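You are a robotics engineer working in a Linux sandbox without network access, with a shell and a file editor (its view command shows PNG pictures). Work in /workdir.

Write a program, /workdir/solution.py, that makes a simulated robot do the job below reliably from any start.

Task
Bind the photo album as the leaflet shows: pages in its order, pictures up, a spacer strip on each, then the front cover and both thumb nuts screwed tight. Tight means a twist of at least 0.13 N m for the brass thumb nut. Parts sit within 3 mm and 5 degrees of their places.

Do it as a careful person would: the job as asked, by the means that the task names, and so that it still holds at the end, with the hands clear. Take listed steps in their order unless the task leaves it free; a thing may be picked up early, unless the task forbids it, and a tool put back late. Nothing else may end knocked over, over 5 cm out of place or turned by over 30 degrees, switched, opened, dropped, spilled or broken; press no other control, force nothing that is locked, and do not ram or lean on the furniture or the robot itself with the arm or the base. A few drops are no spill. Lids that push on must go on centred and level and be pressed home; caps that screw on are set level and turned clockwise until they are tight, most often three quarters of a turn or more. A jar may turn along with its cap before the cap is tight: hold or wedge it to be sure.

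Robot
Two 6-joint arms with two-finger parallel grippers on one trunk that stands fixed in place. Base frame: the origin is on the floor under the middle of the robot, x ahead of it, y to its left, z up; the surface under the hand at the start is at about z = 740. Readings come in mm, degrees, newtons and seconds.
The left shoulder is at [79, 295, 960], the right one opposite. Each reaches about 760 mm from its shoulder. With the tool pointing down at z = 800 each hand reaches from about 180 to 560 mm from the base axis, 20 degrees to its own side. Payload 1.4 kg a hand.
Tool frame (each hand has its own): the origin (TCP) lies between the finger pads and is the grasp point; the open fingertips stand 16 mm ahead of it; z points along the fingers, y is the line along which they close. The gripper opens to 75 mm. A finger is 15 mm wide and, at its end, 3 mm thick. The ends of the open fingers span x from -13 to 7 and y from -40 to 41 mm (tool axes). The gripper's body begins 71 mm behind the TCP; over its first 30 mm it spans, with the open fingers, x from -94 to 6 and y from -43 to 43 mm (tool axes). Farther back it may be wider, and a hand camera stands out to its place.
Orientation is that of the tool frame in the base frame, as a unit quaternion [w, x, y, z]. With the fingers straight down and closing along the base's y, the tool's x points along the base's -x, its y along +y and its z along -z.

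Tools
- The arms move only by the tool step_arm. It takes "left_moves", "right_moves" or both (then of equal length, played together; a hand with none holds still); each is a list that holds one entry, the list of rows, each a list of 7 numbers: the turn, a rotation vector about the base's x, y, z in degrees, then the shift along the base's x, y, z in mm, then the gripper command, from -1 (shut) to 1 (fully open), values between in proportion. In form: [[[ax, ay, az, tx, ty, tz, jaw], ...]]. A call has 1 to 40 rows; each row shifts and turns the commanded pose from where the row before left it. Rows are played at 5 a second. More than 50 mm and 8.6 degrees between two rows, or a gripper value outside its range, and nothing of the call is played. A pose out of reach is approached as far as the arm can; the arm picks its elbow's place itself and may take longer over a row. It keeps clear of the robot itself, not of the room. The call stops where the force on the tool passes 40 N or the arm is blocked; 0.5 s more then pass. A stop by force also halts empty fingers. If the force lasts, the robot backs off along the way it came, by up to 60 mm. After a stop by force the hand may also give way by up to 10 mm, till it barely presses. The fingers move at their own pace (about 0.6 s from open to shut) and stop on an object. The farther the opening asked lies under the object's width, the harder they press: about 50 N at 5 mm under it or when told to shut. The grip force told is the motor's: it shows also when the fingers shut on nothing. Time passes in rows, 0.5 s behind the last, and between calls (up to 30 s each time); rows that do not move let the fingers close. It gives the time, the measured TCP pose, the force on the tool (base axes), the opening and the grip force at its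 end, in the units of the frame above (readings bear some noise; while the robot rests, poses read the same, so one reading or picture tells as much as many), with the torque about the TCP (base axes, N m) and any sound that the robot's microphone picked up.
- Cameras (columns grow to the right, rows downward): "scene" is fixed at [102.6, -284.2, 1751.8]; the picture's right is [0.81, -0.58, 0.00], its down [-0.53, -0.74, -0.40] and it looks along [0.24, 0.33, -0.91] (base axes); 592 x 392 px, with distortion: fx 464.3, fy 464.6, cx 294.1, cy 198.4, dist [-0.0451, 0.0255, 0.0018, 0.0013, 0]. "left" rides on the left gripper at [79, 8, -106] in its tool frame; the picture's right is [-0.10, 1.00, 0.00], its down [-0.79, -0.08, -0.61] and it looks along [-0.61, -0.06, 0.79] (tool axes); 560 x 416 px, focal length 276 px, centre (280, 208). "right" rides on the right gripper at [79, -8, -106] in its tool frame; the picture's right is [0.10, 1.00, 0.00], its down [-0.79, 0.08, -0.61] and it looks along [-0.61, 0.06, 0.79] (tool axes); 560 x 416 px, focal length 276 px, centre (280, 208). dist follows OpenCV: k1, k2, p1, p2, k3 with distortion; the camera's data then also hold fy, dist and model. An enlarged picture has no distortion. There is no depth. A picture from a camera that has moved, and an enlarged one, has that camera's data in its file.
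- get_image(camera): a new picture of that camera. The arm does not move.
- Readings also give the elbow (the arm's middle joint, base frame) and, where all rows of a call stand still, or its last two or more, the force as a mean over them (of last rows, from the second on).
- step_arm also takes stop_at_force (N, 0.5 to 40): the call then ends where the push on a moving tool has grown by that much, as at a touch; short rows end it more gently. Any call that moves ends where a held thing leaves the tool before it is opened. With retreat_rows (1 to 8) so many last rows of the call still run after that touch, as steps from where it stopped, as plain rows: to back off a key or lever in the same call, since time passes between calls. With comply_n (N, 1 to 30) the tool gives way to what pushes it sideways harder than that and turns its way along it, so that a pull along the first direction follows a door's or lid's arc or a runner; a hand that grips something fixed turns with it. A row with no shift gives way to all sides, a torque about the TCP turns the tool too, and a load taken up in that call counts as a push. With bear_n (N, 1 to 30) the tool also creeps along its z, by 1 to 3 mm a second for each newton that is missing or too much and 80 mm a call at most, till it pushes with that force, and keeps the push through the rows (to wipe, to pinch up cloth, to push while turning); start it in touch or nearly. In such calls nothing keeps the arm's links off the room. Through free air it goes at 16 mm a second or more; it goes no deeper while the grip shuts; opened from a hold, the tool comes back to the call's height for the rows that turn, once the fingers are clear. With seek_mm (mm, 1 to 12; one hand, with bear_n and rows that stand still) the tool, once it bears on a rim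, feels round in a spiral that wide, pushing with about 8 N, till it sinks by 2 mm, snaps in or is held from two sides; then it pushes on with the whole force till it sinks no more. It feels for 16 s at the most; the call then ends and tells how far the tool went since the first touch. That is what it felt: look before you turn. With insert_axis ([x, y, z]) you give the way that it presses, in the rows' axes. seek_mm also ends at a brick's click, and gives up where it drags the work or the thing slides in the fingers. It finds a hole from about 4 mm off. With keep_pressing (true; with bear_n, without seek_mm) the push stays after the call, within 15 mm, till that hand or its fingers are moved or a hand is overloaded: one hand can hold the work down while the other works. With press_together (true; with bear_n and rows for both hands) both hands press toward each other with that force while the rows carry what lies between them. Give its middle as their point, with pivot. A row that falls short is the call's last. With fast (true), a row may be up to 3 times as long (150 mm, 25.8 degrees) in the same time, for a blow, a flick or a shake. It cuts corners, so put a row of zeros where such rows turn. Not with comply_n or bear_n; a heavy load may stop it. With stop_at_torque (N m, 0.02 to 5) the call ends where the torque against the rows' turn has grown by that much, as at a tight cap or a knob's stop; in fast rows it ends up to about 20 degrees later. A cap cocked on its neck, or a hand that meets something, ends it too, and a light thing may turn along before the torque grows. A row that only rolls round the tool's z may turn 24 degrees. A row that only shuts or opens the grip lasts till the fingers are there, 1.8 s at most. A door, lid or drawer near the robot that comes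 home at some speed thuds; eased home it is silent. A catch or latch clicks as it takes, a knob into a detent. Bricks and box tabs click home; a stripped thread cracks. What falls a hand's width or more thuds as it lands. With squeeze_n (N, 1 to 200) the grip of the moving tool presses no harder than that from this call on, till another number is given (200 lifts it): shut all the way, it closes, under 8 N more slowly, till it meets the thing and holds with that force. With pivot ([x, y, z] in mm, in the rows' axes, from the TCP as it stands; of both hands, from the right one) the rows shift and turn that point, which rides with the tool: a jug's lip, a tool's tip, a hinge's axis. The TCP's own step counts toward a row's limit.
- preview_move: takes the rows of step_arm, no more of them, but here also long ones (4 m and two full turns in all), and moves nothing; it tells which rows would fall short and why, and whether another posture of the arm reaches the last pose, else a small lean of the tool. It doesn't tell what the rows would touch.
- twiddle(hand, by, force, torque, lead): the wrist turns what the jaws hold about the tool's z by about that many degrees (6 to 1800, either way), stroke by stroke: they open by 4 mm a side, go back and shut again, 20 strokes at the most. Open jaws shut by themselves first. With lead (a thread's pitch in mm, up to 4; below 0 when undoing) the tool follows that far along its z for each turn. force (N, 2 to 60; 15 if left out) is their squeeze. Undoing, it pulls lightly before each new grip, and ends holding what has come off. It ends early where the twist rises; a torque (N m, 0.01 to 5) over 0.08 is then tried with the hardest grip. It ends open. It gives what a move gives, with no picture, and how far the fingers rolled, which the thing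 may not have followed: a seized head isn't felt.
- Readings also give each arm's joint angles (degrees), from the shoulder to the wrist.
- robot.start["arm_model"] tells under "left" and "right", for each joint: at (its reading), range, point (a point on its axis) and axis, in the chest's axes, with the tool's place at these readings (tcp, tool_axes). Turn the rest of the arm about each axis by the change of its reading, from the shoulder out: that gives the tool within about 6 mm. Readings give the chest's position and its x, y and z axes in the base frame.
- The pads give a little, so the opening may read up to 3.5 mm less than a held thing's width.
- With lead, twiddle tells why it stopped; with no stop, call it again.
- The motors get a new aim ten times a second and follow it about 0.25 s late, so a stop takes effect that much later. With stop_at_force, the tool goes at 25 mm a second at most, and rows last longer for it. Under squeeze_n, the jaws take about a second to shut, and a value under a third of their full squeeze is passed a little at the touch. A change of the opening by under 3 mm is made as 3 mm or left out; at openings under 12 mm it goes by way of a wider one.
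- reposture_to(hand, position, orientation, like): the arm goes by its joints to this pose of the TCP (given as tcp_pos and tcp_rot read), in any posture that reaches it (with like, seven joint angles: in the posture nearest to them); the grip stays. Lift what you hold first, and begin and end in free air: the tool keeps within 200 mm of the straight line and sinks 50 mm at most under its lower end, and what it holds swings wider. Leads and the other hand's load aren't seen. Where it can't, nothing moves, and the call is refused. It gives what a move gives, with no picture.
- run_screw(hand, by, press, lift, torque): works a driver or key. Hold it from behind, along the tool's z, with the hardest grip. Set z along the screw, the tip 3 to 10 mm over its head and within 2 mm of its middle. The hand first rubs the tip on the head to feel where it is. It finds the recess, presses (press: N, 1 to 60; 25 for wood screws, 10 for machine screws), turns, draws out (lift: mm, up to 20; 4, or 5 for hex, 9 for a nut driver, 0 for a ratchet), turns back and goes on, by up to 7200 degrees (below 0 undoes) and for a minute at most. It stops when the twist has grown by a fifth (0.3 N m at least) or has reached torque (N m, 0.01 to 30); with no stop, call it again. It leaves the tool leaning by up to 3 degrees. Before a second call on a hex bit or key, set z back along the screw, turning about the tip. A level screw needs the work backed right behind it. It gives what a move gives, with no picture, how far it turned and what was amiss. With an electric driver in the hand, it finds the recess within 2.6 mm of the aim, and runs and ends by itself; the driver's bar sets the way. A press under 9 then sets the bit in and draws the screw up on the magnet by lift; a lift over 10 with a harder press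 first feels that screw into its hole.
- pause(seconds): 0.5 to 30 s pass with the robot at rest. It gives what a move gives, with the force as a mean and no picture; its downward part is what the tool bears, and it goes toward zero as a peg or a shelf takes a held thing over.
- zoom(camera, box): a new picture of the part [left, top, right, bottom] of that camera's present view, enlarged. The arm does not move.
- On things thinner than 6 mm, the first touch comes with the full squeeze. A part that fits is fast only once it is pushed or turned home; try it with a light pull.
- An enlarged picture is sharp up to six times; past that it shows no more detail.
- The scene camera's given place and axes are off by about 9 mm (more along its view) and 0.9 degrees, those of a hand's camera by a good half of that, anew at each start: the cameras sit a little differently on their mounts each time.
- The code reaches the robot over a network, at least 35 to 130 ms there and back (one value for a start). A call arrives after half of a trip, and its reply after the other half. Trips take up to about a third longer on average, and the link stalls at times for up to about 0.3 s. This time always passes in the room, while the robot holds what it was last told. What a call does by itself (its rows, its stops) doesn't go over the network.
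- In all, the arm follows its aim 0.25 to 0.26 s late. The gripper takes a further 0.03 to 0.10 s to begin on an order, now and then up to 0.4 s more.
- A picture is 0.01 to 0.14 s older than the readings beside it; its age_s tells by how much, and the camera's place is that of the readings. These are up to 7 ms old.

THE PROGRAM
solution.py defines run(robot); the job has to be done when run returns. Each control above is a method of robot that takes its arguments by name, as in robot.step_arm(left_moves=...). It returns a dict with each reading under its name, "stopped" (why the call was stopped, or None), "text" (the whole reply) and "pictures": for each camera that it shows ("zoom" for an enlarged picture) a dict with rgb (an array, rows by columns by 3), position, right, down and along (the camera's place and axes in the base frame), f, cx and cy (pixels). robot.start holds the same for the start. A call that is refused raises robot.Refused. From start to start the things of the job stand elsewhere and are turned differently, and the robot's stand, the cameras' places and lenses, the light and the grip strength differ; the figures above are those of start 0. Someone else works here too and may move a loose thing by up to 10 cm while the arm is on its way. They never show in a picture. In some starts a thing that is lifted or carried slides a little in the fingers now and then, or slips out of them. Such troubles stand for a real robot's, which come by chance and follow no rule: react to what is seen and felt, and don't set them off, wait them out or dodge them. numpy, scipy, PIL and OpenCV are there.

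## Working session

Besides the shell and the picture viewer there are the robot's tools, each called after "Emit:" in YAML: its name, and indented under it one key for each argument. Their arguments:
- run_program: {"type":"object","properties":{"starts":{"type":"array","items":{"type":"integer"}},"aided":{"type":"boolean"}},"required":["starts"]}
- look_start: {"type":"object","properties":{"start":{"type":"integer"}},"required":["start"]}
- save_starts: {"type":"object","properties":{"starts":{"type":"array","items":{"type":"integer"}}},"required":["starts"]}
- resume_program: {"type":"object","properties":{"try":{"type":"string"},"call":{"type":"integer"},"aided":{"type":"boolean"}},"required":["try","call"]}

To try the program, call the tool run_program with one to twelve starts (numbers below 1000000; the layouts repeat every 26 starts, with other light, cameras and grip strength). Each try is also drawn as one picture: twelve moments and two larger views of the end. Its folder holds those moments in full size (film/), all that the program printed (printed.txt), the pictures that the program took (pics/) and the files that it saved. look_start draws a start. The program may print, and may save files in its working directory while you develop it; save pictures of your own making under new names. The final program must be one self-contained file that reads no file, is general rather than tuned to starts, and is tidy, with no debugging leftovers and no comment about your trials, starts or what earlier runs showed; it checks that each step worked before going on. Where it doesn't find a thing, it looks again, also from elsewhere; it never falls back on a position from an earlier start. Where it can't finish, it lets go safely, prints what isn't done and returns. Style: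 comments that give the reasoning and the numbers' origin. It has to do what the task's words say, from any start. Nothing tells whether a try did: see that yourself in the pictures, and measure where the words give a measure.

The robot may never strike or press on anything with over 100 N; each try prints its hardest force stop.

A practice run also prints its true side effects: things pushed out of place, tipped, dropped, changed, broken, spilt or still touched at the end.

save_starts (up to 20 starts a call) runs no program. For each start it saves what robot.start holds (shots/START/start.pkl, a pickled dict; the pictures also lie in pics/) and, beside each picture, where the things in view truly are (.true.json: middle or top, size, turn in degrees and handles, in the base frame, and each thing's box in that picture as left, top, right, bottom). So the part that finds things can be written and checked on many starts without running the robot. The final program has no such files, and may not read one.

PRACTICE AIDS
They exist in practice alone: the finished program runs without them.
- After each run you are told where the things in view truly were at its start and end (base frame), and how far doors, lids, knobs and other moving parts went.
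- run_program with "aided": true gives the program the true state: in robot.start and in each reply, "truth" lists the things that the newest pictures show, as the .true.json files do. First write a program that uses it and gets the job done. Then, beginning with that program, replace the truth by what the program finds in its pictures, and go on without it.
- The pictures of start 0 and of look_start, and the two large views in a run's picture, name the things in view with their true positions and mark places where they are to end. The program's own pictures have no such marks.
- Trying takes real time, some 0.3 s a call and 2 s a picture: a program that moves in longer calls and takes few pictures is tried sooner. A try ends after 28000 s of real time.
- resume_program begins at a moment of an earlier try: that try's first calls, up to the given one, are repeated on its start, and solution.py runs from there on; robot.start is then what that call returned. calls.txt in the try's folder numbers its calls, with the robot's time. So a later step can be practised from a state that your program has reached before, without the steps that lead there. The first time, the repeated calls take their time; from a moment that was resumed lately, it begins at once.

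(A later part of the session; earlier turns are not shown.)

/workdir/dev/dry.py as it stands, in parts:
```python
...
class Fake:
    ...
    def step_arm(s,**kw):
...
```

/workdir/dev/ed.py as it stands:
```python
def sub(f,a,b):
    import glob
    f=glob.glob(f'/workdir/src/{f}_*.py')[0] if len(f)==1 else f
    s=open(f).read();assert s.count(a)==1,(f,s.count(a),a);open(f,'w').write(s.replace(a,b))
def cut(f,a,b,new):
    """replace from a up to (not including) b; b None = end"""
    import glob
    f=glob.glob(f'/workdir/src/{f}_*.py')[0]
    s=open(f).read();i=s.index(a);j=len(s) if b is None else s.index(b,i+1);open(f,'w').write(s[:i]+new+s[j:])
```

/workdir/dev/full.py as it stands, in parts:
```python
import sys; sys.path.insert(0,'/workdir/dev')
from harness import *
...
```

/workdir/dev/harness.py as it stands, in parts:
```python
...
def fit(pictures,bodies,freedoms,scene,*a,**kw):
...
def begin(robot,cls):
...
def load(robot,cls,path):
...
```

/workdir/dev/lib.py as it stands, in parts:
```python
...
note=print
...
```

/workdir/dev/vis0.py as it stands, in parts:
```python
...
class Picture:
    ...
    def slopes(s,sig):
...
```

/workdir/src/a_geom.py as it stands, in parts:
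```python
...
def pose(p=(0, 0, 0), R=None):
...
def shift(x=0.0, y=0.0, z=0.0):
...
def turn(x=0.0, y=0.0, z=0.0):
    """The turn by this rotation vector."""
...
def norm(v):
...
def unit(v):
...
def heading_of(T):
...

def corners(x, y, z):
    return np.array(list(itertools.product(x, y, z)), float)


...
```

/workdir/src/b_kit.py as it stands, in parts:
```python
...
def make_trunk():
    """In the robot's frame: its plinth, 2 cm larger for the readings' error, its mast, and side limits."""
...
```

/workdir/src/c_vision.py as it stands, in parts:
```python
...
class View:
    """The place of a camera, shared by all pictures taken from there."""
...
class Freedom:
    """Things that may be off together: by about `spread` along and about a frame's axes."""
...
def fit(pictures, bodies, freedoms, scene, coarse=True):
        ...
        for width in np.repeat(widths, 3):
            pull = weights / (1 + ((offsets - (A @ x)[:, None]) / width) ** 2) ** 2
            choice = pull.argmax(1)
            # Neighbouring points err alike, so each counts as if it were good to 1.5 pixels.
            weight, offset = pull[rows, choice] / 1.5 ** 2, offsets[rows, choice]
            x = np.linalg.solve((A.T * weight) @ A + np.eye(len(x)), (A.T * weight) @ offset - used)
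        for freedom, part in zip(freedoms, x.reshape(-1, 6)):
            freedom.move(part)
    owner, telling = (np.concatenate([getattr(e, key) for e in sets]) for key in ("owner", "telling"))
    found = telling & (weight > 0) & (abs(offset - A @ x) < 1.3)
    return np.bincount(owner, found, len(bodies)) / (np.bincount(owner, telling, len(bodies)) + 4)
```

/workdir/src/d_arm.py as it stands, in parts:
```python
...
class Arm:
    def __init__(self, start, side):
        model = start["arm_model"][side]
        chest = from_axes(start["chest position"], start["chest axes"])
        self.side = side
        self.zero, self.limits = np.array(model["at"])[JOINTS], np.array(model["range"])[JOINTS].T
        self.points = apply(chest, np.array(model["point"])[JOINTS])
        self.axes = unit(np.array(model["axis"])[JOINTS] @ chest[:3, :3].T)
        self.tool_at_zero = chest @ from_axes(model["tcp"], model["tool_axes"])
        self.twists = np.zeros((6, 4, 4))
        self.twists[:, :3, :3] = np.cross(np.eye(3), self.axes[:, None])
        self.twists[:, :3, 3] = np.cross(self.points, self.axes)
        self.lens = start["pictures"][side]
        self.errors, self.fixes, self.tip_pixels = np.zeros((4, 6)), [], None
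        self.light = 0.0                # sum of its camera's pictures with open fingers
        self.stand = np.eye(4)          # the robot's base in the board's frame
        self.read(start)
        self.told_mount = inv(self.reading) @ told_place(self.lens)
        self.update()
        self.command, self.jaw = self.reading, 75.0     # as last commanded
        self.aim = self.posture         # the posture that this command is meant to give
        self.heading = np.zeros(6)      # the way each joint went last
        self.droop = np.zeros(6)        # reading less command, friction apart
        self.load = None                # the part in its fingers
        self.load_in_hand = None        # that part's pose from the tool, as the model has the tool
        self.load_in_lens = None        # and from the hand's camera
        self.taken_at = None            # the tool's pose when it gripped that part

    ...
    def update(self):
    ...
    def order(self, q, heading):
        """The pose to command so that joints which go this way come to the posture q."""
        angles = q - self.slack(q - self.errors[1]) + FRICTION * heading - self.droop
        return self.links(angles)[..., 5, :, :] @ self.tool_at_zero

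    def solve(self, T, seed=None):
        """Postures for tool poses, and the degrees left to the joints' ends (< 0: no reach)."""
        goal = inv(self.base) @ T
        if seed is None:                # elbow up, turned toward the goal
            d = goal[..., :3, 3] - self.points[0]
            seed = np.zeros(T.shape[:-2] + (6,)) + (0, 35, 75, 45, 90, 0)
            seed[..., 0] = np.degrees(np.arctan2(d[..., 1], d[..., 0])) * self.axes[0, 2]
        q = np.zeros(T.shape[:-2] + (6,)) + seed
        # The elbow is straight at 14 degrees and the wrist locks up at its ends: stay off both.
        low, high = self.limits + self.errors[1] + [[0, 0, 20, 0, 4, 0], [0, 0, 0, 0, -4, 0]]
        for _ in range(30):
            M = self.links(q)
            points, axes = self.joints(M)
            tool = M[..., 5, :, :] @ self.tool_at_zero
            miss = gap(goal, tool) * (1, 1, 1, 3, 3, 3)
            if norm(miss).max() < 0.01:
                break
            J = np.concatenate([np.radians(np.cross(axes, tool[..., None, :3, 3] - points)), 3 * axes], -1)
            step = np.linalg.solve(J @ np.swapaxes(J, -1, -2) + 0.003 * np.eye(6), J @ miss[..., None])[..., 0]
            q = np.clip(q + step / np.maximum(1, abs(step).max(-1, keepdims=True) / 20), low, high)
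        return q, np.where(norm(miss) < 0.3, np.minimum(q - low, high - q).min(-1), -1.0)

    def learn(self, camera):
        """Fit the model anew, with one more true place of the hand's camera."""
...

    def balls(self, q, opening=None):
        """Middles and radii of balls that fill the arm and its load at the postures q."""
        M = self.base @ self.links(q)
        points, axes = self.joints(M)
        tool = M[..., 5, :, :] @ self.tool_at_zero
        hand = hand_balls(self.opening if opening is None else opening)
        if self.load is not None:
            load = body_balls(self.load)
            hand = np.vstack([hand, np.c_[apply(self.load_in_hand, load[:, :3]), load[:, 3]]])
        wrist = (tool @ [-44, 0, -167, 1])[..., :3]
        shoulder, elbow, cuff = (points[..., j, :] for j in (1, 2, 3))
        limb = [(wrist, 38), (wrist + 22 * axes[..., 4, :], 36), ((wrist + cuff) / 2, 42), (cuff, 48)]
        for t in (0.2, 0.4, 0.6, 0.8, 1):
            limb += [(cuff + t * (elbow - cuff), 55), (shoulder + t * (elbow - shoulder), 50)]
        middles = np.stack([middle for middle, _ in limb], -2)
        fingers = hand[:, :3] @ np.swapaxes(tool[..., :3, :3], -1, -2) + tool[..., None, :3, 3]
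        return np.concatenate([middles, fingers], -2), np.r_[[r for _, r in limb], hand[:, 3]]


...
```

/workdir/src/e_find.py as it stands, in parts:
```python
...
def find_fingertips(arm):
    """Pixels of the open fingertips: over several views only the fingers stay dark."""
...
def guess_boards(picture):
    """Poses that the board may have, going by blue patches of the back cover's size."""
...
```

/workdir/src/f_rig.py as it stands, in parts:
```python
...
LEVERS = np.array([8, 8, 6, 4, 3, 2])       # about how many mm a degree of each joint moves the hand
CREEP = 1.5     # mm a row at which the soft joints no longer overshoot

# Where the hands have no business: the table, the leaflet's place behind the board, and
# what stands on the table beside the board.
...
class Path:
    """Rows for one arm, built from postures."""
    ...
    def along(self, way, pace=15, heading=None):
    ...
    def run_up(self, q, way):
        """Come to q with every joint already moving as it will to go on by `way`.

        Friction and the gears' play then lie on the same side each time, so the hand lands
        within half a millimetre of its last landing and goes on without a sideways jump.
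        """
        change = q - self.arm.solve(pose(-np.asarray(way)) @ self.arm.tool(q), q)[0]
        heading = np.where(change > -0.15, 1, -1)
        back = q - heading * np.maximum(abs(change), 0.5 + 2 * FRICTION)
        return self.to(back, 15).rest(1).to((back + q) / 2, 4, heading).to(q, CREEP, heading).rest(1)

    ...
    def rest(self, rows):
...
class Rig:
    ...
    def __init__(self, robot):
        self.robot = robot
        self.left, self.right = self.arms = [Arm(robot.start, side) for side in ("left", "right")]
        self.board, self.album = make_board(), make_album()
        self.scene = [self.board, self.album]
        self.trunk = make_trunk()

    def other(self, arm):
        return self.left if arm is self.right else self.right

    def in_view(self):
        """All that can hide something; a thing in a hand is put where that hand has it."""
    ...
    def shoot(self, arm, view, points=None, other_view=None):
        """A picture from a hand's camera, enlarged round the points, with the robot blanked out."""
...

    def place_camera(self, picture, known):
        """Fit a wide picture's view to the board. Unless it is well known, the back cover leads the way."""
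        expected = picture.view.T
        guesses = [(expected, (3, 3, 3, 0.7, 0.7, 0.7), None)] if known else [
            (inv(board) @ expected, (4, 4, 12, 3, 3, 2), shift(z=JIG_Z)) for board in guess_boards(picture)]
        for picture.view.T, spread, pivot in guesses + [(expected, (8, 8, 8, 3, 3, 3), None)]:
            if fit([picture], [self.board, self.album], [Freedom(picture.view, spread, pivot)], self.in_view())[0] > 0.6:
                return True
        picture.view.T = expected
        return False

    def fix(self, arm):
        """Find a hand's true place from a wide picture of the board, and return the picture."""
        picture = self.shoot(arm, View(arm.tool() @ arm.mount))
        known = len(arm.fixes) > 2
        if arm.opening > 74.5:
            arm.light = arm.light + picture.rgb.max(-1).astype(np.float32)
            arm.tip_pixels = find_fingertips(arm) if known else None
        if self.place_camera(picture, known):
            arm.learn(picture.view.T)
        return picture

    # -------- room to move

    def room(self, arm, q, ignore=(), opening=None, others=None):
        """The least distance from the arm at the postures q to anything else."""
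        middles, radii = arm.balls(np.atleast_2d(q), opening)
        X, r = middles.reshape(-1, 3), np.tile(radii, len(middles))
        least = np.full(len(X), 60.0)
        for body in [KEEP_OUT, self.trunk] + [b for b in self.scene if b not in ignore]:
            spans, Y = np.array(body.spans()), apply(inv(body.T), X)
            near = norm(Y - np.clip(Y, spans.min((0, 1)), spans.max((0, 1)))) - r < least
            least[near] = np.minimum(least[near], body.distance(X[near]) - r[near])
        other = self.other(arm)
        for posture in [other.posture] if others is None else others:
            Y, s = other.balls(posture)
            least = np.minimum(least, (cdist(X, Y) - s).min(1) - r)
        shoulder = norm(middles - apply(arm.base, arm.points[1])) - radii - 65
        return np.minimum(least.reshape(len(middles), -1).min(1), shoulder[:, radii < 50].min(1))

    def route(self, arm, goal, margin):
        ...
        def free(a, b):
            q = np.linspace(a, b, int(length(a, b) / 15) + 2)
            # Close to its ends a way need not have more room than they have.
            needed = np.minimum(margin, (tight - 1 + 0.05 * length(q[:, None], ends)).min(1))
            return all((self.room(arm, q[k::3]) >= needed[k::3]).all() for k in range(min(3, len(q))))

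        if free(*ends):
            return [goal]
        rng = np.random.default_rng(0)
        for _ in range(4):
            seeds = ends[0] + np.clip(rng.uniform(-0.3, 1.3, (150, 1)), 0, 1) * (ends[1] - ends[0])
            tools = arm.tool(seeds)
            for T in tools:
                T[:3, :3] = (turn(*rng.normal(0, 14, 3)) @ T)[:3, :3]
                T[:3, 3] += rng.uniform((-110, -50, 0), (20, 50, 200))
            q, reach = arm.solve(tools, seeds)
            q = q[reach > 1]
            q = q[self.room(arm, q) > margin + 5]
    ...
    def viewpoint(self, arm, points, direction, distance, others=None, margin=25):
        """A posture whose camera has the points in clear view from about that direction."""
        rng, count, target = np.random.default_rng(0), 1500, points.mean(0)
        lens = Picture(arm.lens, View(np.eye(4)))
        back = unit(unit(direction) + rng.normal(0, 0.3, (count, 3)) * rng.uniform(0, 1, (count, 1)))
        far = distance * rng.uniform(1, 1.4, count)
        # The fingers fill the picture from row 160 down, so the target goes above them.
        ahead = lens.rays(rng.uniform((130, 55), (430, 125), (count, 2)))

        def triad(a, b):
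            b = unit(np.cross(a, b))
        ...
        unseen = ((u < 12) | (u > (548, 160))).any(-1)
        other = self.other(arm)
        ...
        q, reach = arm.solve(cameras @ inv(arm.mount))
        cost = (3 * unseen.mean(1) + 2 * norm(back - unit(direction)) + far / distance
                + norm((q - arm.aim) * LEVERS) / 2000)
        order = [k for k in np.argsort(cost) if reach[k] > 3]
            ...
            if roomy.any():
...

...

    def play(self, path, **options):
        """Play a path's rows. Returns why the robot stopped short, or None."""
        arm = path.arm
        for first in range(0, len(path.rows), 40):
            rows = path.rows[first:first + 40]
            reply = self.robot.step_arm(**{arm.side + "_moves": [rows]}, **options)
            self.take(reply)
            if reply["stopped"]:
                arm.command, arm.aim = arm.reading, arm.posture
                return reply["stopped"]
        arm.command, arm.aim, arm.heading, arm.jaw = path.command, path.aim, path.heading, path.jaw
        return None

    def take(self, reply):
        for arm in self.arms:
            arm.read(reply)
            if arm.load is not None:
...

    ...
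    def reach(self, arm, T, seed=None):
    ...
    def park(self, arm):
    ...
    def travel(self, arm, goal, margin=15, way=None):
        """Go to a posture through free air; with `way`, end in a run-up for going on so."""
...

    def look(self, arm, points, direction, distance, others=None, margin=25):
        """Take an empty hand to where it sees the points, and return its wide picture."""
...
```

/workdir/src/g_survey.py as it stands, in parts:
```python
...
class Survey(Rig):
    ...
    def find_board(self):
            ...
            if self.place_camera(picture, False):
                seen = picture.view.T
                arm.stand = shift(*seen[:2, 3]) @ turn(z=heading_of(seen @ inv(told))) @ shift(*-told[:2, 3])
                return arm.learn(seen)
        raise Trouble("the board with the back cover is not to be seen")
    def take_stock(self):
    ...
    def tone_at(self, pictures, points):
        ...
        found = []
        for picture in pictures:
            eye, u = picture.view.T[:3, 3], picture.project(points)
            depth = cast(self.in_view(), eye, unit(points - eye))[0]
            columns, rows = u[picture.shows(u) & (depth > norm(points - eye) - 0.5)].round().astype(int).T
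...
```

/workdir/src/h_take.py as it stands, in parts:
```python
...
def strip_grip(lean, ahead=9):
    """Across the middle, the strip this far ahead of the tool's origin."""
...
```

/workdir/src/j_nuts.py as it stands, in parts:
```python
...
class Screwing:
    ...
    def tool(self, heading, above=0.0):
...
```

```bash
cd /workdir; cut -c1-420 runs/039_start31/log.txt | sed -E 's/ +/ /g' | head -60
```

```text
time: 13.4
left_tcp_pos: [394.7, 58.6, 1020.3]
left_tcp_rot: [0.133, 0.216, 0.964, -0.077]
left_force: [-2.8, 1.6, -1.4]
left_mean force: [-2.35, 1.86, -1.26]
left_torque: [-0.02, 0.02, -0.01]
left_opening: 21.5
left_gripper_force: 0.0
left_joint angles: [33.7, 26.6, 0.0, 61.9, 73.9, 87.2, 8.9]
left_elbow: [175.0, 223.0, 1196.1]
right_tcp_pos: [454.9, -26.0, 1057.4]
right_tcp_rot: [-0.354, 0.847, -0.356, -0.175]
righ
[-0.1 1.2 1.3 -0.41 -0.1 -0.23] 6.647001446577804
time: 17.0
left_tcp_pos: [397.2, 55.5, 997.8]
left_tcp_rot: [0.143, 0.215, 0.963, -0.081]
left_force: [2.6, -0.2, 1.0]
left_torque: [0.0, 0.0, -0.02]
left_opening: 21.5
left_gripper_force: 0.2
left_joint angles: [33.9, 25.0, 0.0, 69.7, 66.6, 87.4, 9.2]
left_elbow: [169.0, 227.1, 1199.0]
left hand out of reach, approached as far as the arm can: row 15 (row 15: the arm would meet the other arm; short by 3.0 mm and 0.0 
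[ 1.9 -1.6 44.5 -0.61 -0.37 -0.12] 12.672800990333805
time: 23.2
left_tcp_pos: [395.1, 58.7, 1059.4]
left_tcp_rot: [0.13, 0.215, 0.965, -0.073]
left_force: [-2.3, 1.5, -2.4]
left_mean force: [-3.49, 2.67, -3.96]
left_torque: [-0.11, -0.1, -0.02]
left_opening: 21.5
left_gripper_force: 0.1
left_joint angles: [33.8, 32.5, 0.0, 43.3, 87.3, 87.6, 9.0]
left_elbow: [193.9, 210.0, 1183.0]
right_tcp_pos: [456.7, -26.1, 1059.2]
right_tcp_rot: [-0.359, 0.845, -0.355, -0.176]
right
[ 0.3 1.3 40.4 0.1 0.15 -0.06] -9.533645266247177
time: 28.4
left_tcp_pos: [394.5, 119.4, 1061.2]
left_tcp_rot: [0.131, 0.217, 0.964, -0.076]
left_force: [2.2, -2.0, 1.7]
left_mean force: [2.22, -1.8, 1.53]
left_torque: [0.07, 0.03, 0.02]
left_opening: 21.5
left_gripper_force: 0.0
left_joint angles: [26.0, 22.5, 0.0, 58.1, 82.7, 85.0, 1.4]
left_elbow: [169.1, 247.0, 1203.9]
right_tcp_pos: [456.6, -25.8, 1059.3]
right_tcp_rot: [-0.359, 0.845, -0.355, -0.176]
right_fo
[ 0.1 0.1 39.3 0.36 0.72 0.16] 46.95503198581268
33 36 
```

```bash
cd /workdir; for s in 41 55; do echo "### $s"; dev/L 034_start$s | awk '/^== 11/{f=1} f' | grep -e stroke -e tight -e gap -e j_nuts -e ^lib -e == | tail -12; done; echo; for s in 28 31 32 41 55; do dev/L 034_start$s | awk '/^== 11/{f=1} f' | grep -o 'down.*'; done; echo; dev/L 034_start31 | grep -e stroke -e tight -e gap | awk 'NR%3==0 || !/stroke/' | cut -c1-120
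```

```text
### 41
stroke -9.5 [.05 .06 .11] [-3.5 .8 .6] 20.7
stroke -10.1 [.04 .05 .03] [-7.4 3.1 -.2] 20.6
stroke -10.5 [.06 .08 .1] [-4. 1.6 -.1] 20.6
 print('==',k,steps[k][0],j.robot.n);steps[k][1]();snap(j,str(k+1),k=k+1,order=order)
 File "/workdir/src/j_nuts.py", line 165, in fit_nut
 File "/workdir/src/j_nuts.py", line 146, in fit_loose
 File "/workdir/src/j_nuts.py", line 108, in set_nut
 self.screw_tight(x)
 File "/workdir/src/j_nuts.py", line 126, in screw_tight
 File "/workdir/src/j_nuts.py", line 64, in run_down
 File "/workdir/src/j_nuts.py", line 54, in twist
lib.Trouble: the left arm stopped: stopped in row 7 (left hand): the held thing left the tool; the commanded pose is now the measured one
### 55
stroke -9.4 [.03 .03 .02] [.6 .7 .7] 20.6
stroke -9.9 [.05 .06 .03] [.9 1.4 .2] 20.6
stroke -10.4 [.08 .1 .2] [.1 .1 .6] 20.6
 print('==',k,steps[k][0],j.robot.n);steps[k][1]();snap(j,str(k+1),k=k+1,order=order)
 File "/workdir/src/j_nuts.py", line 165, in fit_nut
 File "/workdir/src/j_nuts.py", line 146, in fit_loose
 File "/workdir/src/j_nuts.py", line 108, in set_nut
 self.screw_tight(x)
 File "/workdir/src/j_nuts.py", line 126, in screw_tight
 File "/workdir/src/j_nuts.py", line 64, in run_down
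 File "/workdir/src/j_nuts.py", line 54, in twist
lib.Trouble: the left arm stopped: stopped in row 9 (left hand): the held thing left the tool; the commanded pose is now the measured one

down [-.42 .28 -4.55] [.04] [-1. 1.4 .7]
down on the cover and takes a twist of .28 N m.
down [1.41 -.35 -.9] [.41] [1. 1. 4.5]
down [1.75 -.67 -1.18] [.3] [2.6 -.3 5.1]
down [2.34 -1.09 -1.4] [.22] [1.9 . 4.6]
down [2.5 -1.36 -1.33] [.07] [3.3 .1 4.7]
down [1. -1.23 -1.14] [-.56] [-1.2 .7 3.4]
down [1.69 -1.54 -1.44] [-.48] [2.5 -1. 4.1]
down [2.46 -1.86 -1.59] [-.38] [1.1 -.3 4.4]
down [-.12 .03 -5.33] [-.04] [.1 . 2.2]
down on the cover and takes a twist of .27 N m.
down on the cover and takes a twist of .27 N m.
down [-.2 -.2 -5.34] [-.28] [-6.6 2.3 -2.8]
down on the cover and takes a twist of .26 N m.
down [-.49 .36 -4.31] [.06] [1.1 .7 2.1]
down on the cover and takes a twist of .27 N m.
down [1.66 -1.02 .07] [-.06] [1.1 .2 2.5]
down [1.97 -1.16 -.25] [-.03] [1. -1.8 3.6]
down [1.61 -.93 -.72] [.] [2.3 -.7 4.2]
down [1.34 -.81 -1.25] [-.04] [1.7 -1.5 2.7]
down [.17 -.43 -1.07] [-.29] [-2.1 1.1 3.7]
down [-.25 .16 -4.85] [.01] [.1 1. 3.1]
down()
down
down [-.5 .22 -4.8] [-.06] [2.7 .4 3.8]
down()
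down

stroke -5.6 [.08 .07 .09] [-3.3 -.1 .] 20.6
stroke -6.7 [.07 .09 .17] [-7. -.4 -.3] 20.6
stroke -7.9 [.08 .13 .11] [-5. .3 .] 20.6
stroke -9.1 [-.01 .1 .15] [-4.7 .2 -.7] 20.5
stroke -10.2 [.07 .06 .11] [-6.3 .4 .1] 20.5
tight [.13 .08 .16 .23 .26 .27] .09
nut gap [32.76 .1 -.11] .9487179487179487
```

```bash
cd /workdir; cat dev/dry.py; cat > /tmp/a.py <<'E'
import re,numpy as np
np.set_printoptions(precision=2,suppress=True,linewidth=170)
for st in (27,28,31,36,41,52,55,44,32,45):
    A=[]
    for l in open(f'/workdir/runs/034_start{st}/fits.txt'):
        if "['board', 'back cover']" in l and int(l.split()[0])>52:
            g=[np.array(x.split(),float) for x in re.findall(r'\[([-\d\. e]+)\]',l)]
            if len(g)==2:A.append([g[0][0],np.linalg.norm(g[1][:2]),abs(g[1][5])])
    A=np.array(A);ok=A[:,0]>.6
    print(st,len(A),'share',np.percentile(A[:,0],[0,5,20,50]),'xy',np.percentile(A[ok,1],[50,90,100]),'yaw',np.percentile(A[ok,2],[50,90,100]))
E
python /tmp/a.py
```

```text
import lib,json,sys
from lib import *
LAY=(0,3,1,4,15,19,8,5,2,21)
class Fake:
    Refused=ValueError
    def __init__(s,st):
        s.start=st;s.a={h:Arm(st,h) for h in('left','right')};s.last=dict(st);s.last['stopped']=None;s.t=0;s.n=0
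    def step_arm(s,**kw):
        s.n+=1
        for h,a in s.a.items():
            for r in kw.get(h+'_moves',[[]])[0]:
                assert norm(r[:3])<=8.6 and norm(r[3:6])<=50 and abs(r[6])<=1
                a.command=pose(a.command[:3,3]+r[3:6],turn(*r[:3])@a.command);q,m=a.solve(a.command,a.angles);s.t+=.2
                if norm(gap(a.tool(q),a.command)[:3])>3:print('  short',h,q)
                a.angles=q;a.opening=37.5*(r[6]+1)
            x,y,z,w=Rotation.from_matrix(a.command[:3,:3]).as_quat()
            s.last.update({h+'_tcp_pos':a.command[:3,3],h+'_tcp_rot':[w,x,y,z],h+'_joint angles':np.insert(a.angles,2,0),h+'_opening':max(a.opening,20.5 if h=='left' else 2.5)})
        return s.last
    def get_image(s,camera):return s.start
    def zoom(s,camera,box):return dict(pictures=dict(zoom=s.start['pictures'][camera]))
def make(s,cls):
    st=pickle.load(open(f'/workdir/shots/{s}/start.pkl','rb'));r=cls(Fake(st))
    th=json.load(open(f'/workdir/shots/{s}/pics/000_scene.true.json'))['things']
    t=[x for x in th if 'front' in x['name']][0]['centre'];A=np.array([t[0]+105,t[1]+335,0])
    for a in r.arms:a.stand=pose(-A);a.update()
    r.trunk.T=pose(-A);r.A=A;r.find_board=lambda:None
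    def fix(arm):arm.fixes.append(0);arm.aim=arm.posture;return Picture(arm.lens,View(arm.tool()@arm.mount))
    r.fix=fix
    def name(u,p):
        r.sheets=u
        r.scene=[b for b in r.scene if b not in r.sheets]
        r.sheets={c:make_sheet(c,b.T) for b,c in zip(r.sheets,('orange','pink','green','yellow','purple','navy'))};r.scene+=r.sheets.values()
    r.name_sheets=name
    def spot(arm,p,make,level,count):
        level=level[0]
        P=[make(shift(*(np.array(x['centre'])-A)[:2],level)) for x in th if ('nut' if make is make_nut else 'spacer') in x['name']]
        if make is make_spacer:P=[make(shift(x,y,level)) for x,y in((20,135),(20,195),(20,255),(-115,205),(-115,260))]
        elif len(P)<2:P=[make(shift(-130,y,level)) for y in(80,140)]
        r.scene+=P[:count];return P[:count]
    r.spot=spot
    def leaf():r.scene.append(make_leaflet(leaflet_pose(195,0,749,12*(-1)**s)));return ['pink','yellow','green','orange','purple']
    r.read_leaflet=leaf;r.gap_under=lambda n,x:(r.watch(r.left,(0,1,.7)),0)[1]
    return r
lib.fit=lambda p,b,*a,**k:np.ones(len(b))
lib.TWIST=-1;lib.note=lambda *a,**k:None
_t=Screwing.tighten
def tg(s):print('  strokes',s.lean,s.first,s.last,end='');s.free=[0];_t(s);return .3
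Screwing.tighten=tg;Screwing.run_down=lambda s:0;lib.print=lambda *a:None
if __name__=='__main__':
    import traceback
    for s in map(int,sys.argv[1:]) if sys.argv[1:] else LAY:
        j=make(s,Binder);t=time.time();pk=j.park
        j.park=lambda a:(print('  park',a.side[0],len(j.to_do),end=''),pk(a))
        try:
            j.bind();j.stack.pop();j.press_home(j.sheets['navy']);[j.stand_clear(a) for a in j.arms]
        except Trouble as e:print(e,j.to_do[0],[f.name for f in traceback.extract_tb(e.__traceback__)][2:])
        print('\n',s,j.A,round(j.robot.t),round(time.time()-t,1),flush=True)
27 19 share [0.88 0.89 0.9  0.96] xy [1.05 1.95 3.77] yaw [0.06 0.31 0.46]
28 42 share [0.86 0.88 0.92 0.94] xy [1.08 2.01 2.62] yaw [0.09 0.2  0.3 ]
31 27 share [0.83 0.86 0.9  0.94] xy [1.01 1.86 2.48] yaw [0.08 0.21 0.28]
36 42 share [0.8  0.84 0.89 0.93] xy [0.92 1.66 2.5 ] yaw [0.08 0.2  0.33]
41 24 share [0.87 0.88 0.91 0.94] xy [0.82 1.5  2.74] yaw [0.07 0.16 0.19]
52 11 share [0.89 0.91 0.94 0.95] xy [0.99 1.5  1.53] yaw [0.06 0.17 0.28]
55 30 share [0.87 0.87 0.89 0.94] xy [0.8  1.91 3.85] yaw [0.08 0.15 0.19]
44 7 share [0.86 0.87 0.88 0.92] xy [4.87 9.35 9.77] yaw [1.28 1.41 1.43]
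32 40 share [0.61 0.74 0.89 0.93] xy [ 3.86  9.54 14.39] yaw [1.25 2.13 2.86]
45 24 share [0.75 0.78 0.86 0.91] xy [ 3.01 10.46 12.69] yaw [1.42 1.9  1.92]
```

```bash
cd /workdir; for s in 27 28 31 32 36 41 44 45 52 55; do echo -n "$s: "; dev/L 034_start$s | awk '/^== /{printf " %s:",substr($NF,1,1)} / miss /&&!/grip/{printf "m"} / down \[/{printf "D"} /seated 0 /{printf "s"}' | cut -c1-170; echo; done; dev/L 034_start36 | sed -n 4,22p
```

```text
27:  5:mmmmmmmDs 8:mDs 1:mmmDs 1:mmmmmmmDs 1:mDs 1:mmDDDDmmmmmmDssss

28:  5:mmmmDs 7:mmmDDDDssss 1:mmDs 1:mmmDs 1:mmmDs 2:mDs 2:mDs 2:mmDss 2:mDs 3:mmmmDDDDmDs 3:mmmmmDDDDmmDDDDmDDDDmmmDmmmmmDmDDDDmmDmDDDDss 4:mmmmmmmmmmmD 6:mmmDDDDmmDDDmmmD 7

31:  5:mDs 6:mmmDDDs 1:mDs 1:mDDs 1:mDs 1:mmDs 1:mmmDs 2:mmDs 2:mDs 2:mmmDs 2:mmmmmDs 3:mmD 4:mmmmmmmmmmmmmmmmmmmmmmmmmmmmmm

32:  5:mmmDs 7:mmmDsss 1:mDs 1:mmDssss 1:mDs 2:mDDs 2:mDs 2:mDDDDs 2:mDs 3:mDDDDmmDDss 3:mDs 3:mD 5:mmmmmmmmmmmmmmmmmmmmmmmmmmmmmm

36:  5:mmmmmmDs 8:mDDs 1:mDs 1:mmmmmmmmmmDs 1:mDs 1:mmmmmmmmmDs 2:mmDs 2:mDssss 3:mmmmmmmmmmDs 3:mmmDDs 3:mmDs 3:mmmmmmDDD

41:  5:mDs 6:mDs 9:mmDs 1:mDs 1:mmDs 1:mmmDs 1:mDs 1:mmmmDs 2:mmmmDs 2:mmmmDs 2:mDs 3:mmmmDDDDmmDD

44:  5:mDs 6:mDs 9:mmmDs 1:

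45:  5:mmDDs 7:mmmmDs 1:mmmmDDDDmmmDs 1:mmDDs 1:mmmDs 1:mmDs 2:mmmmDs 2:mDDDDmmmmmDDs 2:mDs 3:mDs 3:mmmmmDs 3:mDmmmmmDDDDmDDDDmmmDDDDmmmDDDDmmDDDDmDDDDmDDDDmDDDDmDDDDmmDDDDmm

52:  5:mDs 6:mmDssss

55:  5:mmmmmmDs 7:mmDs 1:mDs 1:mmmDssss 1:mDs 1:mmmmDs 2:mDs 2:mmmDs 2:mDs 2:mDs 3:mmDs 3:mD

slope 27
opening pink page 4.0
watch [.98 .97] [.04 63.84 785.] -.01
 seen [.73 .79 .63] 2 seen [.81 .85 .73] 1.0 miss [.99 -.14 .52 .03 .11 -.15]
 seen [.77 .83 .74] 1.0 miss [-1.16 -.77 1.8 .16 -.23 .16]
 seen [.79 .8 .72] 1.0 miss [.14 .85 -.45 -.21 .27 -.01]
 seen [.79 .73 .66] 1.0 miss [1.46 .19 .27 .12 .05 -.29]
 seen [.77 .73 .74] 1.0 miss [-.37 -1.19 -.45 -.24 .27 -.01]
 seen [.81 .7 .72] 1.0 miss [.23 -.27 .59 -.06 -.02 .02]
 seen [.79 .73 .76] 1.0 down [-.82 .07 -7.16 -.83 .49 -6.68] [3.31 3.47] [.4 1.4 1.4]
pink page seated 0 [-.38 .56 .26 -.11 -.11 .06] .88
== 1 its spacer strip 80
opening spacer strip 19.5
watch [.88 .93 .95] [-.6 64.25 785.] -.01
 seen [.72 .82 .95 .88] 2 seen [.83 .77 .94 .89] 1.0 miss [-.75 .06 .47 .01 -.01 -.12]
 seen [.9 .77 .94 .93] 1.0 down [.63 -.67 -.39 .63 -.78 -.15] [-.67 -.78] [-.9 .5 .6]
 seen [.76 .81 .97 .91] 1.0 down [-1.23 -.55 -3.63 -1.23 -.42 -4.16] [-.55 -.42] [.1 -.6 1.]
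spacer strip seated 0 [.15 -.48 -.61 -.01 .13 -.34] .87
== 2 the yellow page 105
```

```bash
cd /workdir; cp -r src /tmp/src_034; cat > /tmp/e.py <<'E'
import sys; sys.path.insert(0,'/workdir/dev')
from ed import *
sub('d','''        return q, np.where(norm(miss) < 0.3, np.minimum(q - low, high - q).min(-1), -1.0)''',
'''        # Near straight, a degree of the elbow is worth about a quarter of the others' reach.
        spare = np.minimum((q - low) / (1, 1, 4, 1, 1, 1), high - q).min(-1)
        return q, np.where(norm(miss) < 0.3, spare, -1.0)''')
sub('d','''        self.droop = np.zeros(6)        # reading less command, friction apart
''','''        self.friction = FRICTION
        self.droop = np.zeros(6)        # reading less command, friction apart
''')
sub('d','+ FRICTION * heading - self.droop','+ self.friction * heading - self.droop')
sub('d','''    def balls(self, q, opening=None):''','''    def restand(self, change):
        """The board has shifted: in its frame, the arm and all its fixes are moved by this."""
        self.stand = change @ self.stand
        self.fixes = [(angles, change @ camera) for angles, camera in self.fixes]
        self.update()

    def balls(self, q, opening=None):''')
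sub('f','0.5 + 2 * FRICTION)','0.5 + 2 * self.arm.friction)')
cut('f','    def place_camera(','    # -------- room to move','''    def place_camera(self, picture, known):
        """Fit a wide picture's view to the board: from where it is expected, else by the back cover."""
        view, expected = picture.view, picture.view.T
        guesses = itertools.chain([(expected, (3, 3, 3, 0.7, 0.7, 0.7), None)] * known,
                                  ((inv(board) @ expected, (4, 4, 12, 3, 3, 2), shift(z=JIG_Z))
                                   for board in list(guess_boards(picture))),
                                  [(expected, (8, 8, 8, 3, 3, 3), None)])
        best = 0.62, expected       # true fits find 80 % of the edges or more, false ones about half
        for view.T, spread, pivot in guesses:
            share = fit([picture], [self.board, self.album], [Freedom(view, spread, pivot)], self.in_view())[0]
            if share > best[0]:
                best = share, view.T
            if share > 0.8:
                break
        view.T = best[1]
        return view.T is not expected

    def fix(self, arm):
        """Find a hand's true place from a wide picture of the board, and return the picture."""
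        expected = arm.tool() @ arm.mount
        picture = self.shoot(arm, View(expected))
        known = len(arm.fixes) > 2
        if arm.opening > 74.5:
            arm.light = arm.light + picture.rgb.max(-1).astype(np.float32)
            arm.tip_pixels = find_fingertips(arm) if known else None
        if self.place_camera(picture, known):
            # A taught arm errs by under 4 mm and half a degree; more means that the board has slid.
            miss = gap(picture.view.T, expected)
            if self.taught and (norm(miss[:2]) > 4.5 or abs(miss[5]) > 0.6):
                note("! board slid", miss)
                change = level_motion(picture.view.T, expected)
                self.trunk.T = change @ self.trunk.T
                for each in self.arms:
                    each.restand(change)
            arm.learn(picture.view.T)
        return picture

''')
sub('f','''        self.trunk = make_trunk()
''','''        self.trunk = make_trunk()
        self.taught = False         # whether the arms' models have been fitted from all sides
        self.rng = np.random.default_rng(0)
''')
sub('a','''def corners(x, y, z):''','''def level_motion(A, B):
    """The shift and turn on the level that bring pose B nearest to pose A."""
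    return shift(*A[:2, 3]) @ turn(z=heading_of(A @ inv(B))) @ shift(*-B[:2, 3])


def corners(x, y, z):''')
sub('g','''                seen = picture.view.T
                arm.stand = shift(*seen[:2, 3]) @ turn(z=heading_of(seen @ inv(told))) @ shift(*-told[:2, 3])
                return arm.learn(seen)''','''                arm.stand = level_motion(picture.view.T, told)
                return arm.learn(picture.view.T)''')
sub('f','''            least = np.minimum(least, (cdist(X, Y) - s).min(1) - r)''','''            least = np.minimum(least, (cdist(X, Y) - s).min(1) - r - BERTH)''')
sub('f','''CREEP = 1.5     # mm a row at which the soft joints no longer overshoot
''','''CREEP = 1.5     # mm a row at which the soft joints no longer overshoot
BERTH = 30      # mm: at about this distance the robot holds one arm off the other
''')
sub('f','''        rng = np.random.default_rng(0)
        for _ in range(4):''','''        rng = self.rng
        for _ in range(4):''')
sub('f','rng, count, target = np.random.default_rng(0), 1500, points.mean(0)','rng, count, target = self.rng, 2000, points.mean(0)')
sub('f','''        cost = (3 * unseen.mean(1) + 2 * norm(back - unit(direction)) + far / distance
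                + norm((q - arm.aim) * LEVERS) / 2000)''','''        too_flat = np.maximum(0, 0.85 * unit(direction)[2] - back[:, 2])     # flat parts show edge on
        cost = (3 * unseen.mean(1) + 2 * norm(back - unit(direction)) + 6 * too_flat + far / distance
                + norm((q - arm.aim) * LEVERS) / 2000)''')
cut('f','    def play(','    def take(','''    def play(self, path, **options):
        """Play a path's rows. Returns why the robot stopped or fell short, or None."""
        arm = path.arm
        for first in range(0, len(path.rows), 40):
            rows = path.rows[first:first + 40]
            reply = self.robot.step_arm(**{arm.side + "_moves": [rows]}, **options)
            self.take(reply)
            if reply["stopped"] or "out of reach" in reply["text"]:
                note("! short", [line for line in reply["text"].splitlines() if "row" in line])
                # Either way the robot's next rows count from where the hand has got to.
                arm.command, arm.aim, arm.jaw = arm.reading, arm.posture, 37.5 * (rows[-1][6] + 1)
                return reply["stopped"] or "it cannot go as far"
        arm.command, arm.aim, arm.heading, arm.jaw = path.command, path.aim, path.heading, path.jaw
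        return None

''')
sub('f','''    def look(self, arm, points''','''    def feel_friction(self, arm):
        """Creep to one posture from both sides: the landings differ by twice the friction left over."""
        q, landings = arm.aim, []
        swing = np.array([1, -1, 1, -1, 1, 1])      # so the joints' moves largely cancel at the hand
        for side in (swing, -swing):
            self.do(Path(arm).to(q - 1.7 * side, 15).rest(1).to(q - 0.8 * side, 4).to(q, CREEP).rest(1))
            landings.append(arm.angles)
        return arm.friction + swing * (landings[1] - landings[0]) / 2

    def look(self, arm, points''')
sub('c','''    owner, telling = (np.concatenate''','''    for picture in pictures:
        picture.slopes.clear()      # they take much memory
    owner, telling = (np.concatenate''')
E
python /tmp/e.py; cat > solution.py <<'E'
import sys,re; sys.path.insert(0,'/workdir/dev')
from harness import *
@guarded
def run(robot):
    j=begin(robot,Binder);lk=j.look
    def look(arm,*a,**k):
        p=lk(arm,*a,**k);print('F',arm.side,arm.angles.round(),j.feel_friction(arm));return p
    j.look=look;j.spot=lambda *a:[];j.take_stock()
E
```

```text
(no output)
```

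Emit:
run_program:
  starts: [36,41,45]
  aided: true

```text
start 36: the program ran to its end; ended at 173 s after 63 calls; force stops 0; side effects: none; picture: runs/040_start36/film.png
truly, at the start (base frame, mm): pink album page middle [580.0, -216.0, 826.0], turned 90.0 degrees; brown spacer strip middle [555.0, 300.0, 760.0], turned -90.0 degrees; yellow album page middle [430.0, -146.0, 826.0], turned 90.0 degrees; brown spacer strip middle [555.0, 240.0, 760.0], turned -90.0 degrees; green album page middle [580.0, -286.0, 826.0], turned 90.0 degrees; brown spacer strip middle [555.0, 180.0, 760.0], turned -90.0 degrees; orange album page middle [580.0, -146.0, 826.0], turned 90.0 degrees; brown spacer strip middle [420.0, 305.0, 760.0], turned -90.0 degrees; purple album page middle [430.0, -216.0, 826.0], turned 90.0 degrees; brown spacer strip middle [420.0, 250.0, 760.0], turned -90.0 degrees; album front cover middle [430.0, -290.0, 826.0], turned -50.0 degrees; brass thumb nut middle [405.0, 185.0, 752.0], turned 90.0 degrees; brass thumb nut middle [405.0, 125.0, 752.0], turned 90.0 degrees
truly, at the end (base frame, mm): pink album page middle [580.0, -216.0, 826.0], turned 90.0 degrees; brown spacer strip middle [555.0, 300.0, 760.0], turned -90.0 degrees; yellow album page middle [430.0, -146.0, 826.0], turned 90.0 degrees; brown spacer strip middle [555.0, 240.0, 760.0], turned -90.0 degrees; green album page middle [580.0, -286.0, 826.0], turned 90.0 degrees; brown spacer strip middle [555.0, 180.0, 760.0], turned -90.0 degrees; orange album page middle [580.0, -146.0, 826.0], turned 90.0 degrees; brown spacer strip middle [420.0, 305.0, 760.0], turned -90.0 degrees; purple album page middle [430.0, -216.0, 826.0], turned 90.0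 degrees; brown spacer strip middle [420.0, 250.0, 760.0], turned -90.0 degrees; album front cover middle [430.0, -290.0, 826.0], turned -50.0 degrees; brass thumb nut middle [405.0, 185.0, 752.0], turned 90.0 degrees; brass thumb nut middle [405.0, 125.0, 752.0], turned 90.0 degrees; album back cover middle [535.0, 45.0, 802.0], turned -90.0 degrees; bookbinding project board middle [505.0, 0.0, 762.0], turned -90.0 degrees; photo album leaflet middle [818.0, -74.0, 873.0], turned -84.0 degrees

start 41: the program ran to its end; ended at 172 s after 63 calls; force stops 0; side effects: none; picture: runs/040_start41/film.png
truly, at the start (base frame, mm): pink album page middle [530.0, -165.0, 826.0], turned 90.0 degrees; brown spacer strip middle [505.0, 350.0, 760.0], turned -90.0 degrees; yellow album page middle [380.0, -96.0, 826.0], turned 90.0 degrees; brown spacer strip middle [505.0, 290.0, 760.0], turned -90.0 degrees; green album page middle [530.0, -235.0, 826.0], turned 90.0 degrees; brown spacer strip middle [505.0, 230.0, 760.0], turned -90.0 degrees; orange album page middle [530.0, -95.0, 826.0], turned 90.0 degrees; brown spacer strip middle [370.0, 355.0, 760.0], turned -90.0 degrees; purple album page middle [380.0, -166.0, 826.0], turned 90.0 degrees; brown spacer strip middle [370.0, 300.0, 760.0], turned -90.0 degrees; album front cover middle [380.0, -240.0, 826.0], turned -50.0 degrees; brass thumb nut middle [355.0, 235.0, 752.0], turned 90.0 degrees; brass thumb nut middle [355.0, 175.0, 752.0], turned 90.0 degrees; album back cover middle [485.0, 95.0, 802.0], turned -90.0 degrees; bookbinding project board middle [455.0, 50.0, 762.0], turned -90.0 degrees; keepsake box middle [465.0, -685.0, 755.0], turned -90.0 degrees
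truly, at the end (base frame, mm): pink album page middle [530.0, -165.0, 826.0], turned 90.0 degrees; brown spacer strip middle [505.0, 350.0, 760.0], turned -90.0 degrees; yellow album page middle [380.0, -96.0, 826.0], turned 90.0 degrees; brown spacer strip middle [505.0, 290.0, 760.0], turned -90.0 degrees; green album page middle [530.0, -235.0, 826.0], turned 90.0 degrees; brown spacer strip middle [505.0, 230.0, 760.0], turned -90.0 degrees; orange album page middle [530.0, -95.0, 826.0], turned 90.0 degrees; brown spacer strip middle [370.0, 355.0, 760.0], turned -90.0 degrees; purple album page middle [380.0, -166.0, 826.0], turned 90.0 degrees; brown spacer strip middle [370.0, 300.0, 760.0], turned -90.0 degrees; album front cover middle [380.0, -240.0, 826.0], turned -50.0 degrees; brass thumb nut middle [355.0, 235.0, 752.0], turned 90.0 degrees; brass thumb nut middle [355.0, 175.0, 752.0], turned 90.0 degrees; album back cover middle [485.0, 95.0, 802.0], turned -90.0 degrees; bookbinding project board middle [455.0, 50.0, 762.0], turned -90.0 degrees; photo album leaflet middle [767.0, 64.0, 873.0], turned -82.0 degrees

start 45: the program ran to its end; ended at 172 s after 63 calls; force stops 0; side effects: none; picture: runs/040_start45/film.png
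truly, at the start (base frame, mm): pink album page middle [530.0, -116.0, 826.0], turned 90.0 degrees; brown spacer strip middle [505.0, 400.0, 760.0], turned -90.0 degrees; yellow album page middle [380.0, -46.0, 826.0], turned 90.0 degrees; brown spacer strip middle [505.0, 340.0, 760.0], turned -90.0 degrees; green album page middle [530.0, -186.0, 826.0], turned 90.0 degrees; brown spacer strip middle [505.0, 280.0, 760.0], turned -90.0 degrees; orange album page middle [530.0, -46.0, 826.0], turned 90.0 degrees; brown spacer strip middle [370.0, 405.0, 760.0], turned -90.0 degrees; purple album page middle [380.0, -116.0, 826.0], turned 90.0 degrees; brown spacer strip middle [370.0, 350.0, 760.0], turned -90.0 degrees; album front cover middle [380.0, -190.0, 826.0], turned -50.0 degrees; brass thumb nut middle [355.0, 285.0, 752.0], turned 90.0 degrees; brass thumb nut middle [355.0, 225.0, 752.0], turned 90.0 degrees; album back cover middle [485.0, 145.0, 802.0], turned -90.0 degrees; bookbinding project board middle [455.0, 100.0, 762.0], turned -90.0 degrees; keepsake box middle [465.0, -635.0, 755.0], turned -90.0 degrees
truly, at the end (base frame, mm): pink album page middle [530.0, -116.0, 826.0], turned 90.0 degrees; brown spacer strip middle [505.0, 400.0, 760.0], turned -90.0 degrees; yellow album page middle [380.0, -46.0, 826.0], turned 90.0 degrees; brown spacer strip middle [505.0, 340.0, 760.0], turned -90.0 degrees; green album page middle [530.0, -186.0, 826.0], turned 90.0 degrees; brown spacer strip middle [505.0, 280.0, 760.0], turned -90.0 degrees; orange album page middle [530.0, -46.0, 826.0], turned 90.0 degrees; brown spacer strip middle [370.0, 405.0, 760.0], turned -90.0 degrees; purple album page middle [380.0, -116.0, 826.0], turned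 90.0 degrees; brown spacer strip middle [370.0, 350.0, 760.0], turned -90.0 degrees; album front cover middle [380.0, -190.0, 826.0], turned -50.0 degrees; brass thumb nut middle [355.0, 285.0, 752.0], turned 90.0 degrees; brass thumb nut middle [355.0, 225.0, 752.0], turned 90.0 degrees; album back cover middle [485.0, 145.0, 802.0], turned -90.0 degrees; bookbinding project board middle [455.0, 100.0, 762.0], turned -90.0 degrees; photo album leaflet middle [778.0, 201.0, 873.0], turned -90.0 degrees
```

```bash
cd /workdir; for s in 36 41 45; do echo $s; dev/L 040_start$s; done
```

```text
36
F left [18. 44. 46. 73. 75. 16.] [.28 .85 .5 .5 .28 .45]
F left [-1. . 95. 72. 92. 52.] [.48 .6 .6 .3 .48 .6]
F left [-12. 41. 83. 46. 37. 103.] [.28 .65 .3 .05 .53 .05]
F left [18. 28. 62. 75. 100. 73.] [.28 .7 .25 .2 .43 .45]
F left [34. 10. 104. 43. 115. 46.] [.33 .65 .6 .45 .63 .4]
F left [10. 27. 63. 72. 86. -42.] [.38 .85 .55 .45 .48 .5]
F right [6. 11. 105. 50. 52. 106.] [.18 .35 .1 -.15 .53 -.]
F right [30. 32. 69. 46. 75. 29.] [.18 .8 .5 .4 .33 .15]
F right [28. 37. 66. 47. 62. -109.] [.28 1.2 .85 .65 .43 .35]
F right [17. 25. 61. 84. 103. 108.] [.13 .8 .5 .25 .38 .15]
F right [-12. -18. 109. 60. 69. 86.] [.13 .5 .6 .45 .48 .4]
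F right [3. 28. 55. 80. 78. -73.] [.23 .75 .4 .35 .23 .25]
41
F left [13. 30. 68. 70. 74. 10.] [.33 .8 .45 .3 .53 .45]
F left [28. -2. 106. 60. 103. -24.] [.43 .6 .65 .45 .63 .45]
F left [-20. 38. 89. 54. 37. 90.] [.13 .7 .2 .2 .43 .2]
F left [12. 14. 81. 70. 99. 66.] [.38 .55 .35 .3 .58 .45]
F left [30. -4. 118. 43. 115. 41.] [.18 .6 .7 .6 .43 .3]
F left [4. 18. 75. 72. 86. -48.] [.23 .45 .15 .05 .28 .35]
F right [31. 46. 44. 71. 77. 27.] [.33 .6 -. -.05 .48 .35]
F right [22. 7. 107. 33. 45. 3.] [.08 .5 .55 .5 .28 .15]
F right [28. 34. 54. 57. 58. -109.] [.18 .8 .4 .35 .38 .15]
F right [29. 12. 73. 70. 113. 102.] [.38 .7 .45 .3 .53 .45]
F right [1. -25. 116. 61. 75. 96.] [.18 .3 .6 .6 .38 .25]
F right [14. 19. 71. 76. 81. -64.] [.23 .2 -.05 .05 .43 .25]
45
F left [7. 28. 70. 67. 76. 4.] [.13 .6 .35 .35 .28 .25]
F left [20. -7. 111. 55. 104. -32.] [.38 .65 .65 .5 .63 .5]
F left [-26. 43. 81. 64. 40. 81.] [.28 .55 -. .05 .73 .15]
F left [-3. 20. 71. 83. 100. 60.] [.28 .7 .45 .4 .38 .3]
F left [13. -11. 135. 8. 70. 23.] [.43 .45 .4 .35 .43 .3]
F left [-2. 17. 78. 68. 87. -54.] [.33 .6 .25 .15 .33 .2]
F right [28. 28. 74. 39. 52. 47.] [.13 .8 .6 .6 .38 .35]
F right [18. 42. 67. 39. 26. 28.] [.18 .95 .25 .15 .68 .05]
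F right [29. 27. 71. 50. 57. -112.] [.33 1.1 .65 .65 .68 .35]
F right [37. 18. 64. 75. 117. 111.] [.18 .65 .35 .35 .33 .3]
F right [16. -28. 116. 58. 84. 110.] [.38 .45 .55 .65 .43 .45]
F right [21. 21. 66. 75. 83. -57.] [.33 .7 .45 .4 .58 .45]
```

```bash
cd /workdir; cat > /tmp/e.py <<'E'
import sys; sys.path.insert(0,'/workdir/dev')
from ed import *
cut('f','    def feel_friction','    def look(','')
sub('d','''        self.friction = FRICTION
''','')
sub('d','self.friction * heading','FRICTION * heading')
sub('f','self.arm.friction','FRICTION')
E
python /tmp/e.py; grep SNAP runs/034_start36/log.txt | head -1; cat > solution.py <<'E'
import sys,re; sys.path.insert(0,'/workdir/dev')
from harness import *
@guarded
def run(robot):
    j,x=load(robot,Binder,'034_start36/0');arm=j.left;j.park(j.right)
    T=j.album.T@shift(z=60)@strip_grip(20);F0=lib.FRICTION.copy()
    for ramp,scale,pace in ((0,1,1.5),(5,1,.7),(0,.7,1.5),(5,.7,.7)):
        lib.FRICTION[:]=F0*scale
        j.travel(arm,j.reach(arm,T),way=DESCENT);E=[]
        for w in ((-2,0,0),(2,0,0),(-2,0,0),(0,2,0),(0,-2,0),(0,0,2),(0,0,-2),(-1,0,-8),(-2,0,0),(0,0,8),(1,1,-1),(-1,-1,0)):
            a=arm.reading;p=Path(arm);w=np.array(w,float)
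            if ramp:
                c=arm.solve(pose(w)@arm.tool(p.aim),p.aim)[0]-p.aim;h=np.where(abs(c)>.1,np.sign(c),p.heading)
                for hh in np.linspace(p.heading,h,ramp+1)[1:]:p.row(arm.order(p.aim,hh))
            j.do(p.along(w,pace).rest(2));E.append(gap(arm.reading,a)[:3]-w)
        print(ramp,scale,pace,'rms',np.sqrt((np.array(E)**2).mean(0)));print(np.array(E).T.round(1))
E
```

```text
SNAP 0 50
```

Emit:
resume_program:
  try: "034_start36"
  call: 50
  aided: true

```text
start 36: the program ran to its end; ended at 232 s after 53 calls; force stops 0; side effects: none; picture: runs/041_start36/film.png
truly, at the start (base frame, mm): pink album page middle [580.0, -216.0, 826.0], turned 90.0 degrees; brown spacer strip middle [555.0, 300.0, 760.0], turned -90.0 degrees; yellow album page middle [430.0, -146.0, 826.0], turned 90.0 degrees; brown spacer strip middle [555.0, 240.0, 760.0], turned -90.0 degrees; green album page middle [580.0, -286.0, 826.0], turned 90.0 degrees; brown spacer strip middle [555.0, 180.0, 760.0], turned -90.0 degrees; orange album page middle [580.0, -146.0, 826.0], turned 90.0 degrees; brown spacer strip middle [420.0, 305.0, 760.0], turned -90.0 degrees; purple album page middle [430.0, -216.0, 826.0], turned 90.0 degrees; brown spacer strip middle [420.0, 250.0, 760.0], turned -90.0 degrees; album front cover middle [430.0, -290.0, 826.0], turned -50.0 degrees; brass thumb nut middle [405.0, 185.0, 752.0], turned 90.0 degrees; brass thumb nut middle [405.0, 125.0, 752.0], turned 90.0 degrees
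truly, at the end (base frame, mm): pink album page middle [580.0, -216.0, 826.0], turned 90.0 degrees; yellow album page middle [430.0, -146.0, 826.0], turned 90.0 degrees; green album page middle [580.0, -286.0, 826.0], turned 90.0 degrees; brown spacer strip middle [555.0, 180.0, 760.0], turned -90.0 degrees; orange album page middle [580.0, -146.0, 826.0], turned 90.0 degrees; brown spacer strip middle [420.0, 305.0, 760.0], turned -90.0 degrees; purple album page middle [430.0, -216.0, 826.0], turned 90.0 degrees; brown spacer strip middle [420.0, 250.0, 760.0], turned -90.0 degrees; album front cover middle [430.0, -290.0, 826.0], turned -50.0 degrees; brass thumb nut middle [405.0, 185.0, 752.0], turned 90.0 degrees; brass thumb nut middle [405.0, 125.0, 752.0], turned 90.0 degrees; album back cover middle [535.0, 45.0, 802.0], turned -90.0 degrees; bookbinding project board middle [505.0, 0.0, 762.0], turned -90.0 degrees; photo album leaflet middle [818.0, -74.0, 873.0], turned -84.0 degrees
```

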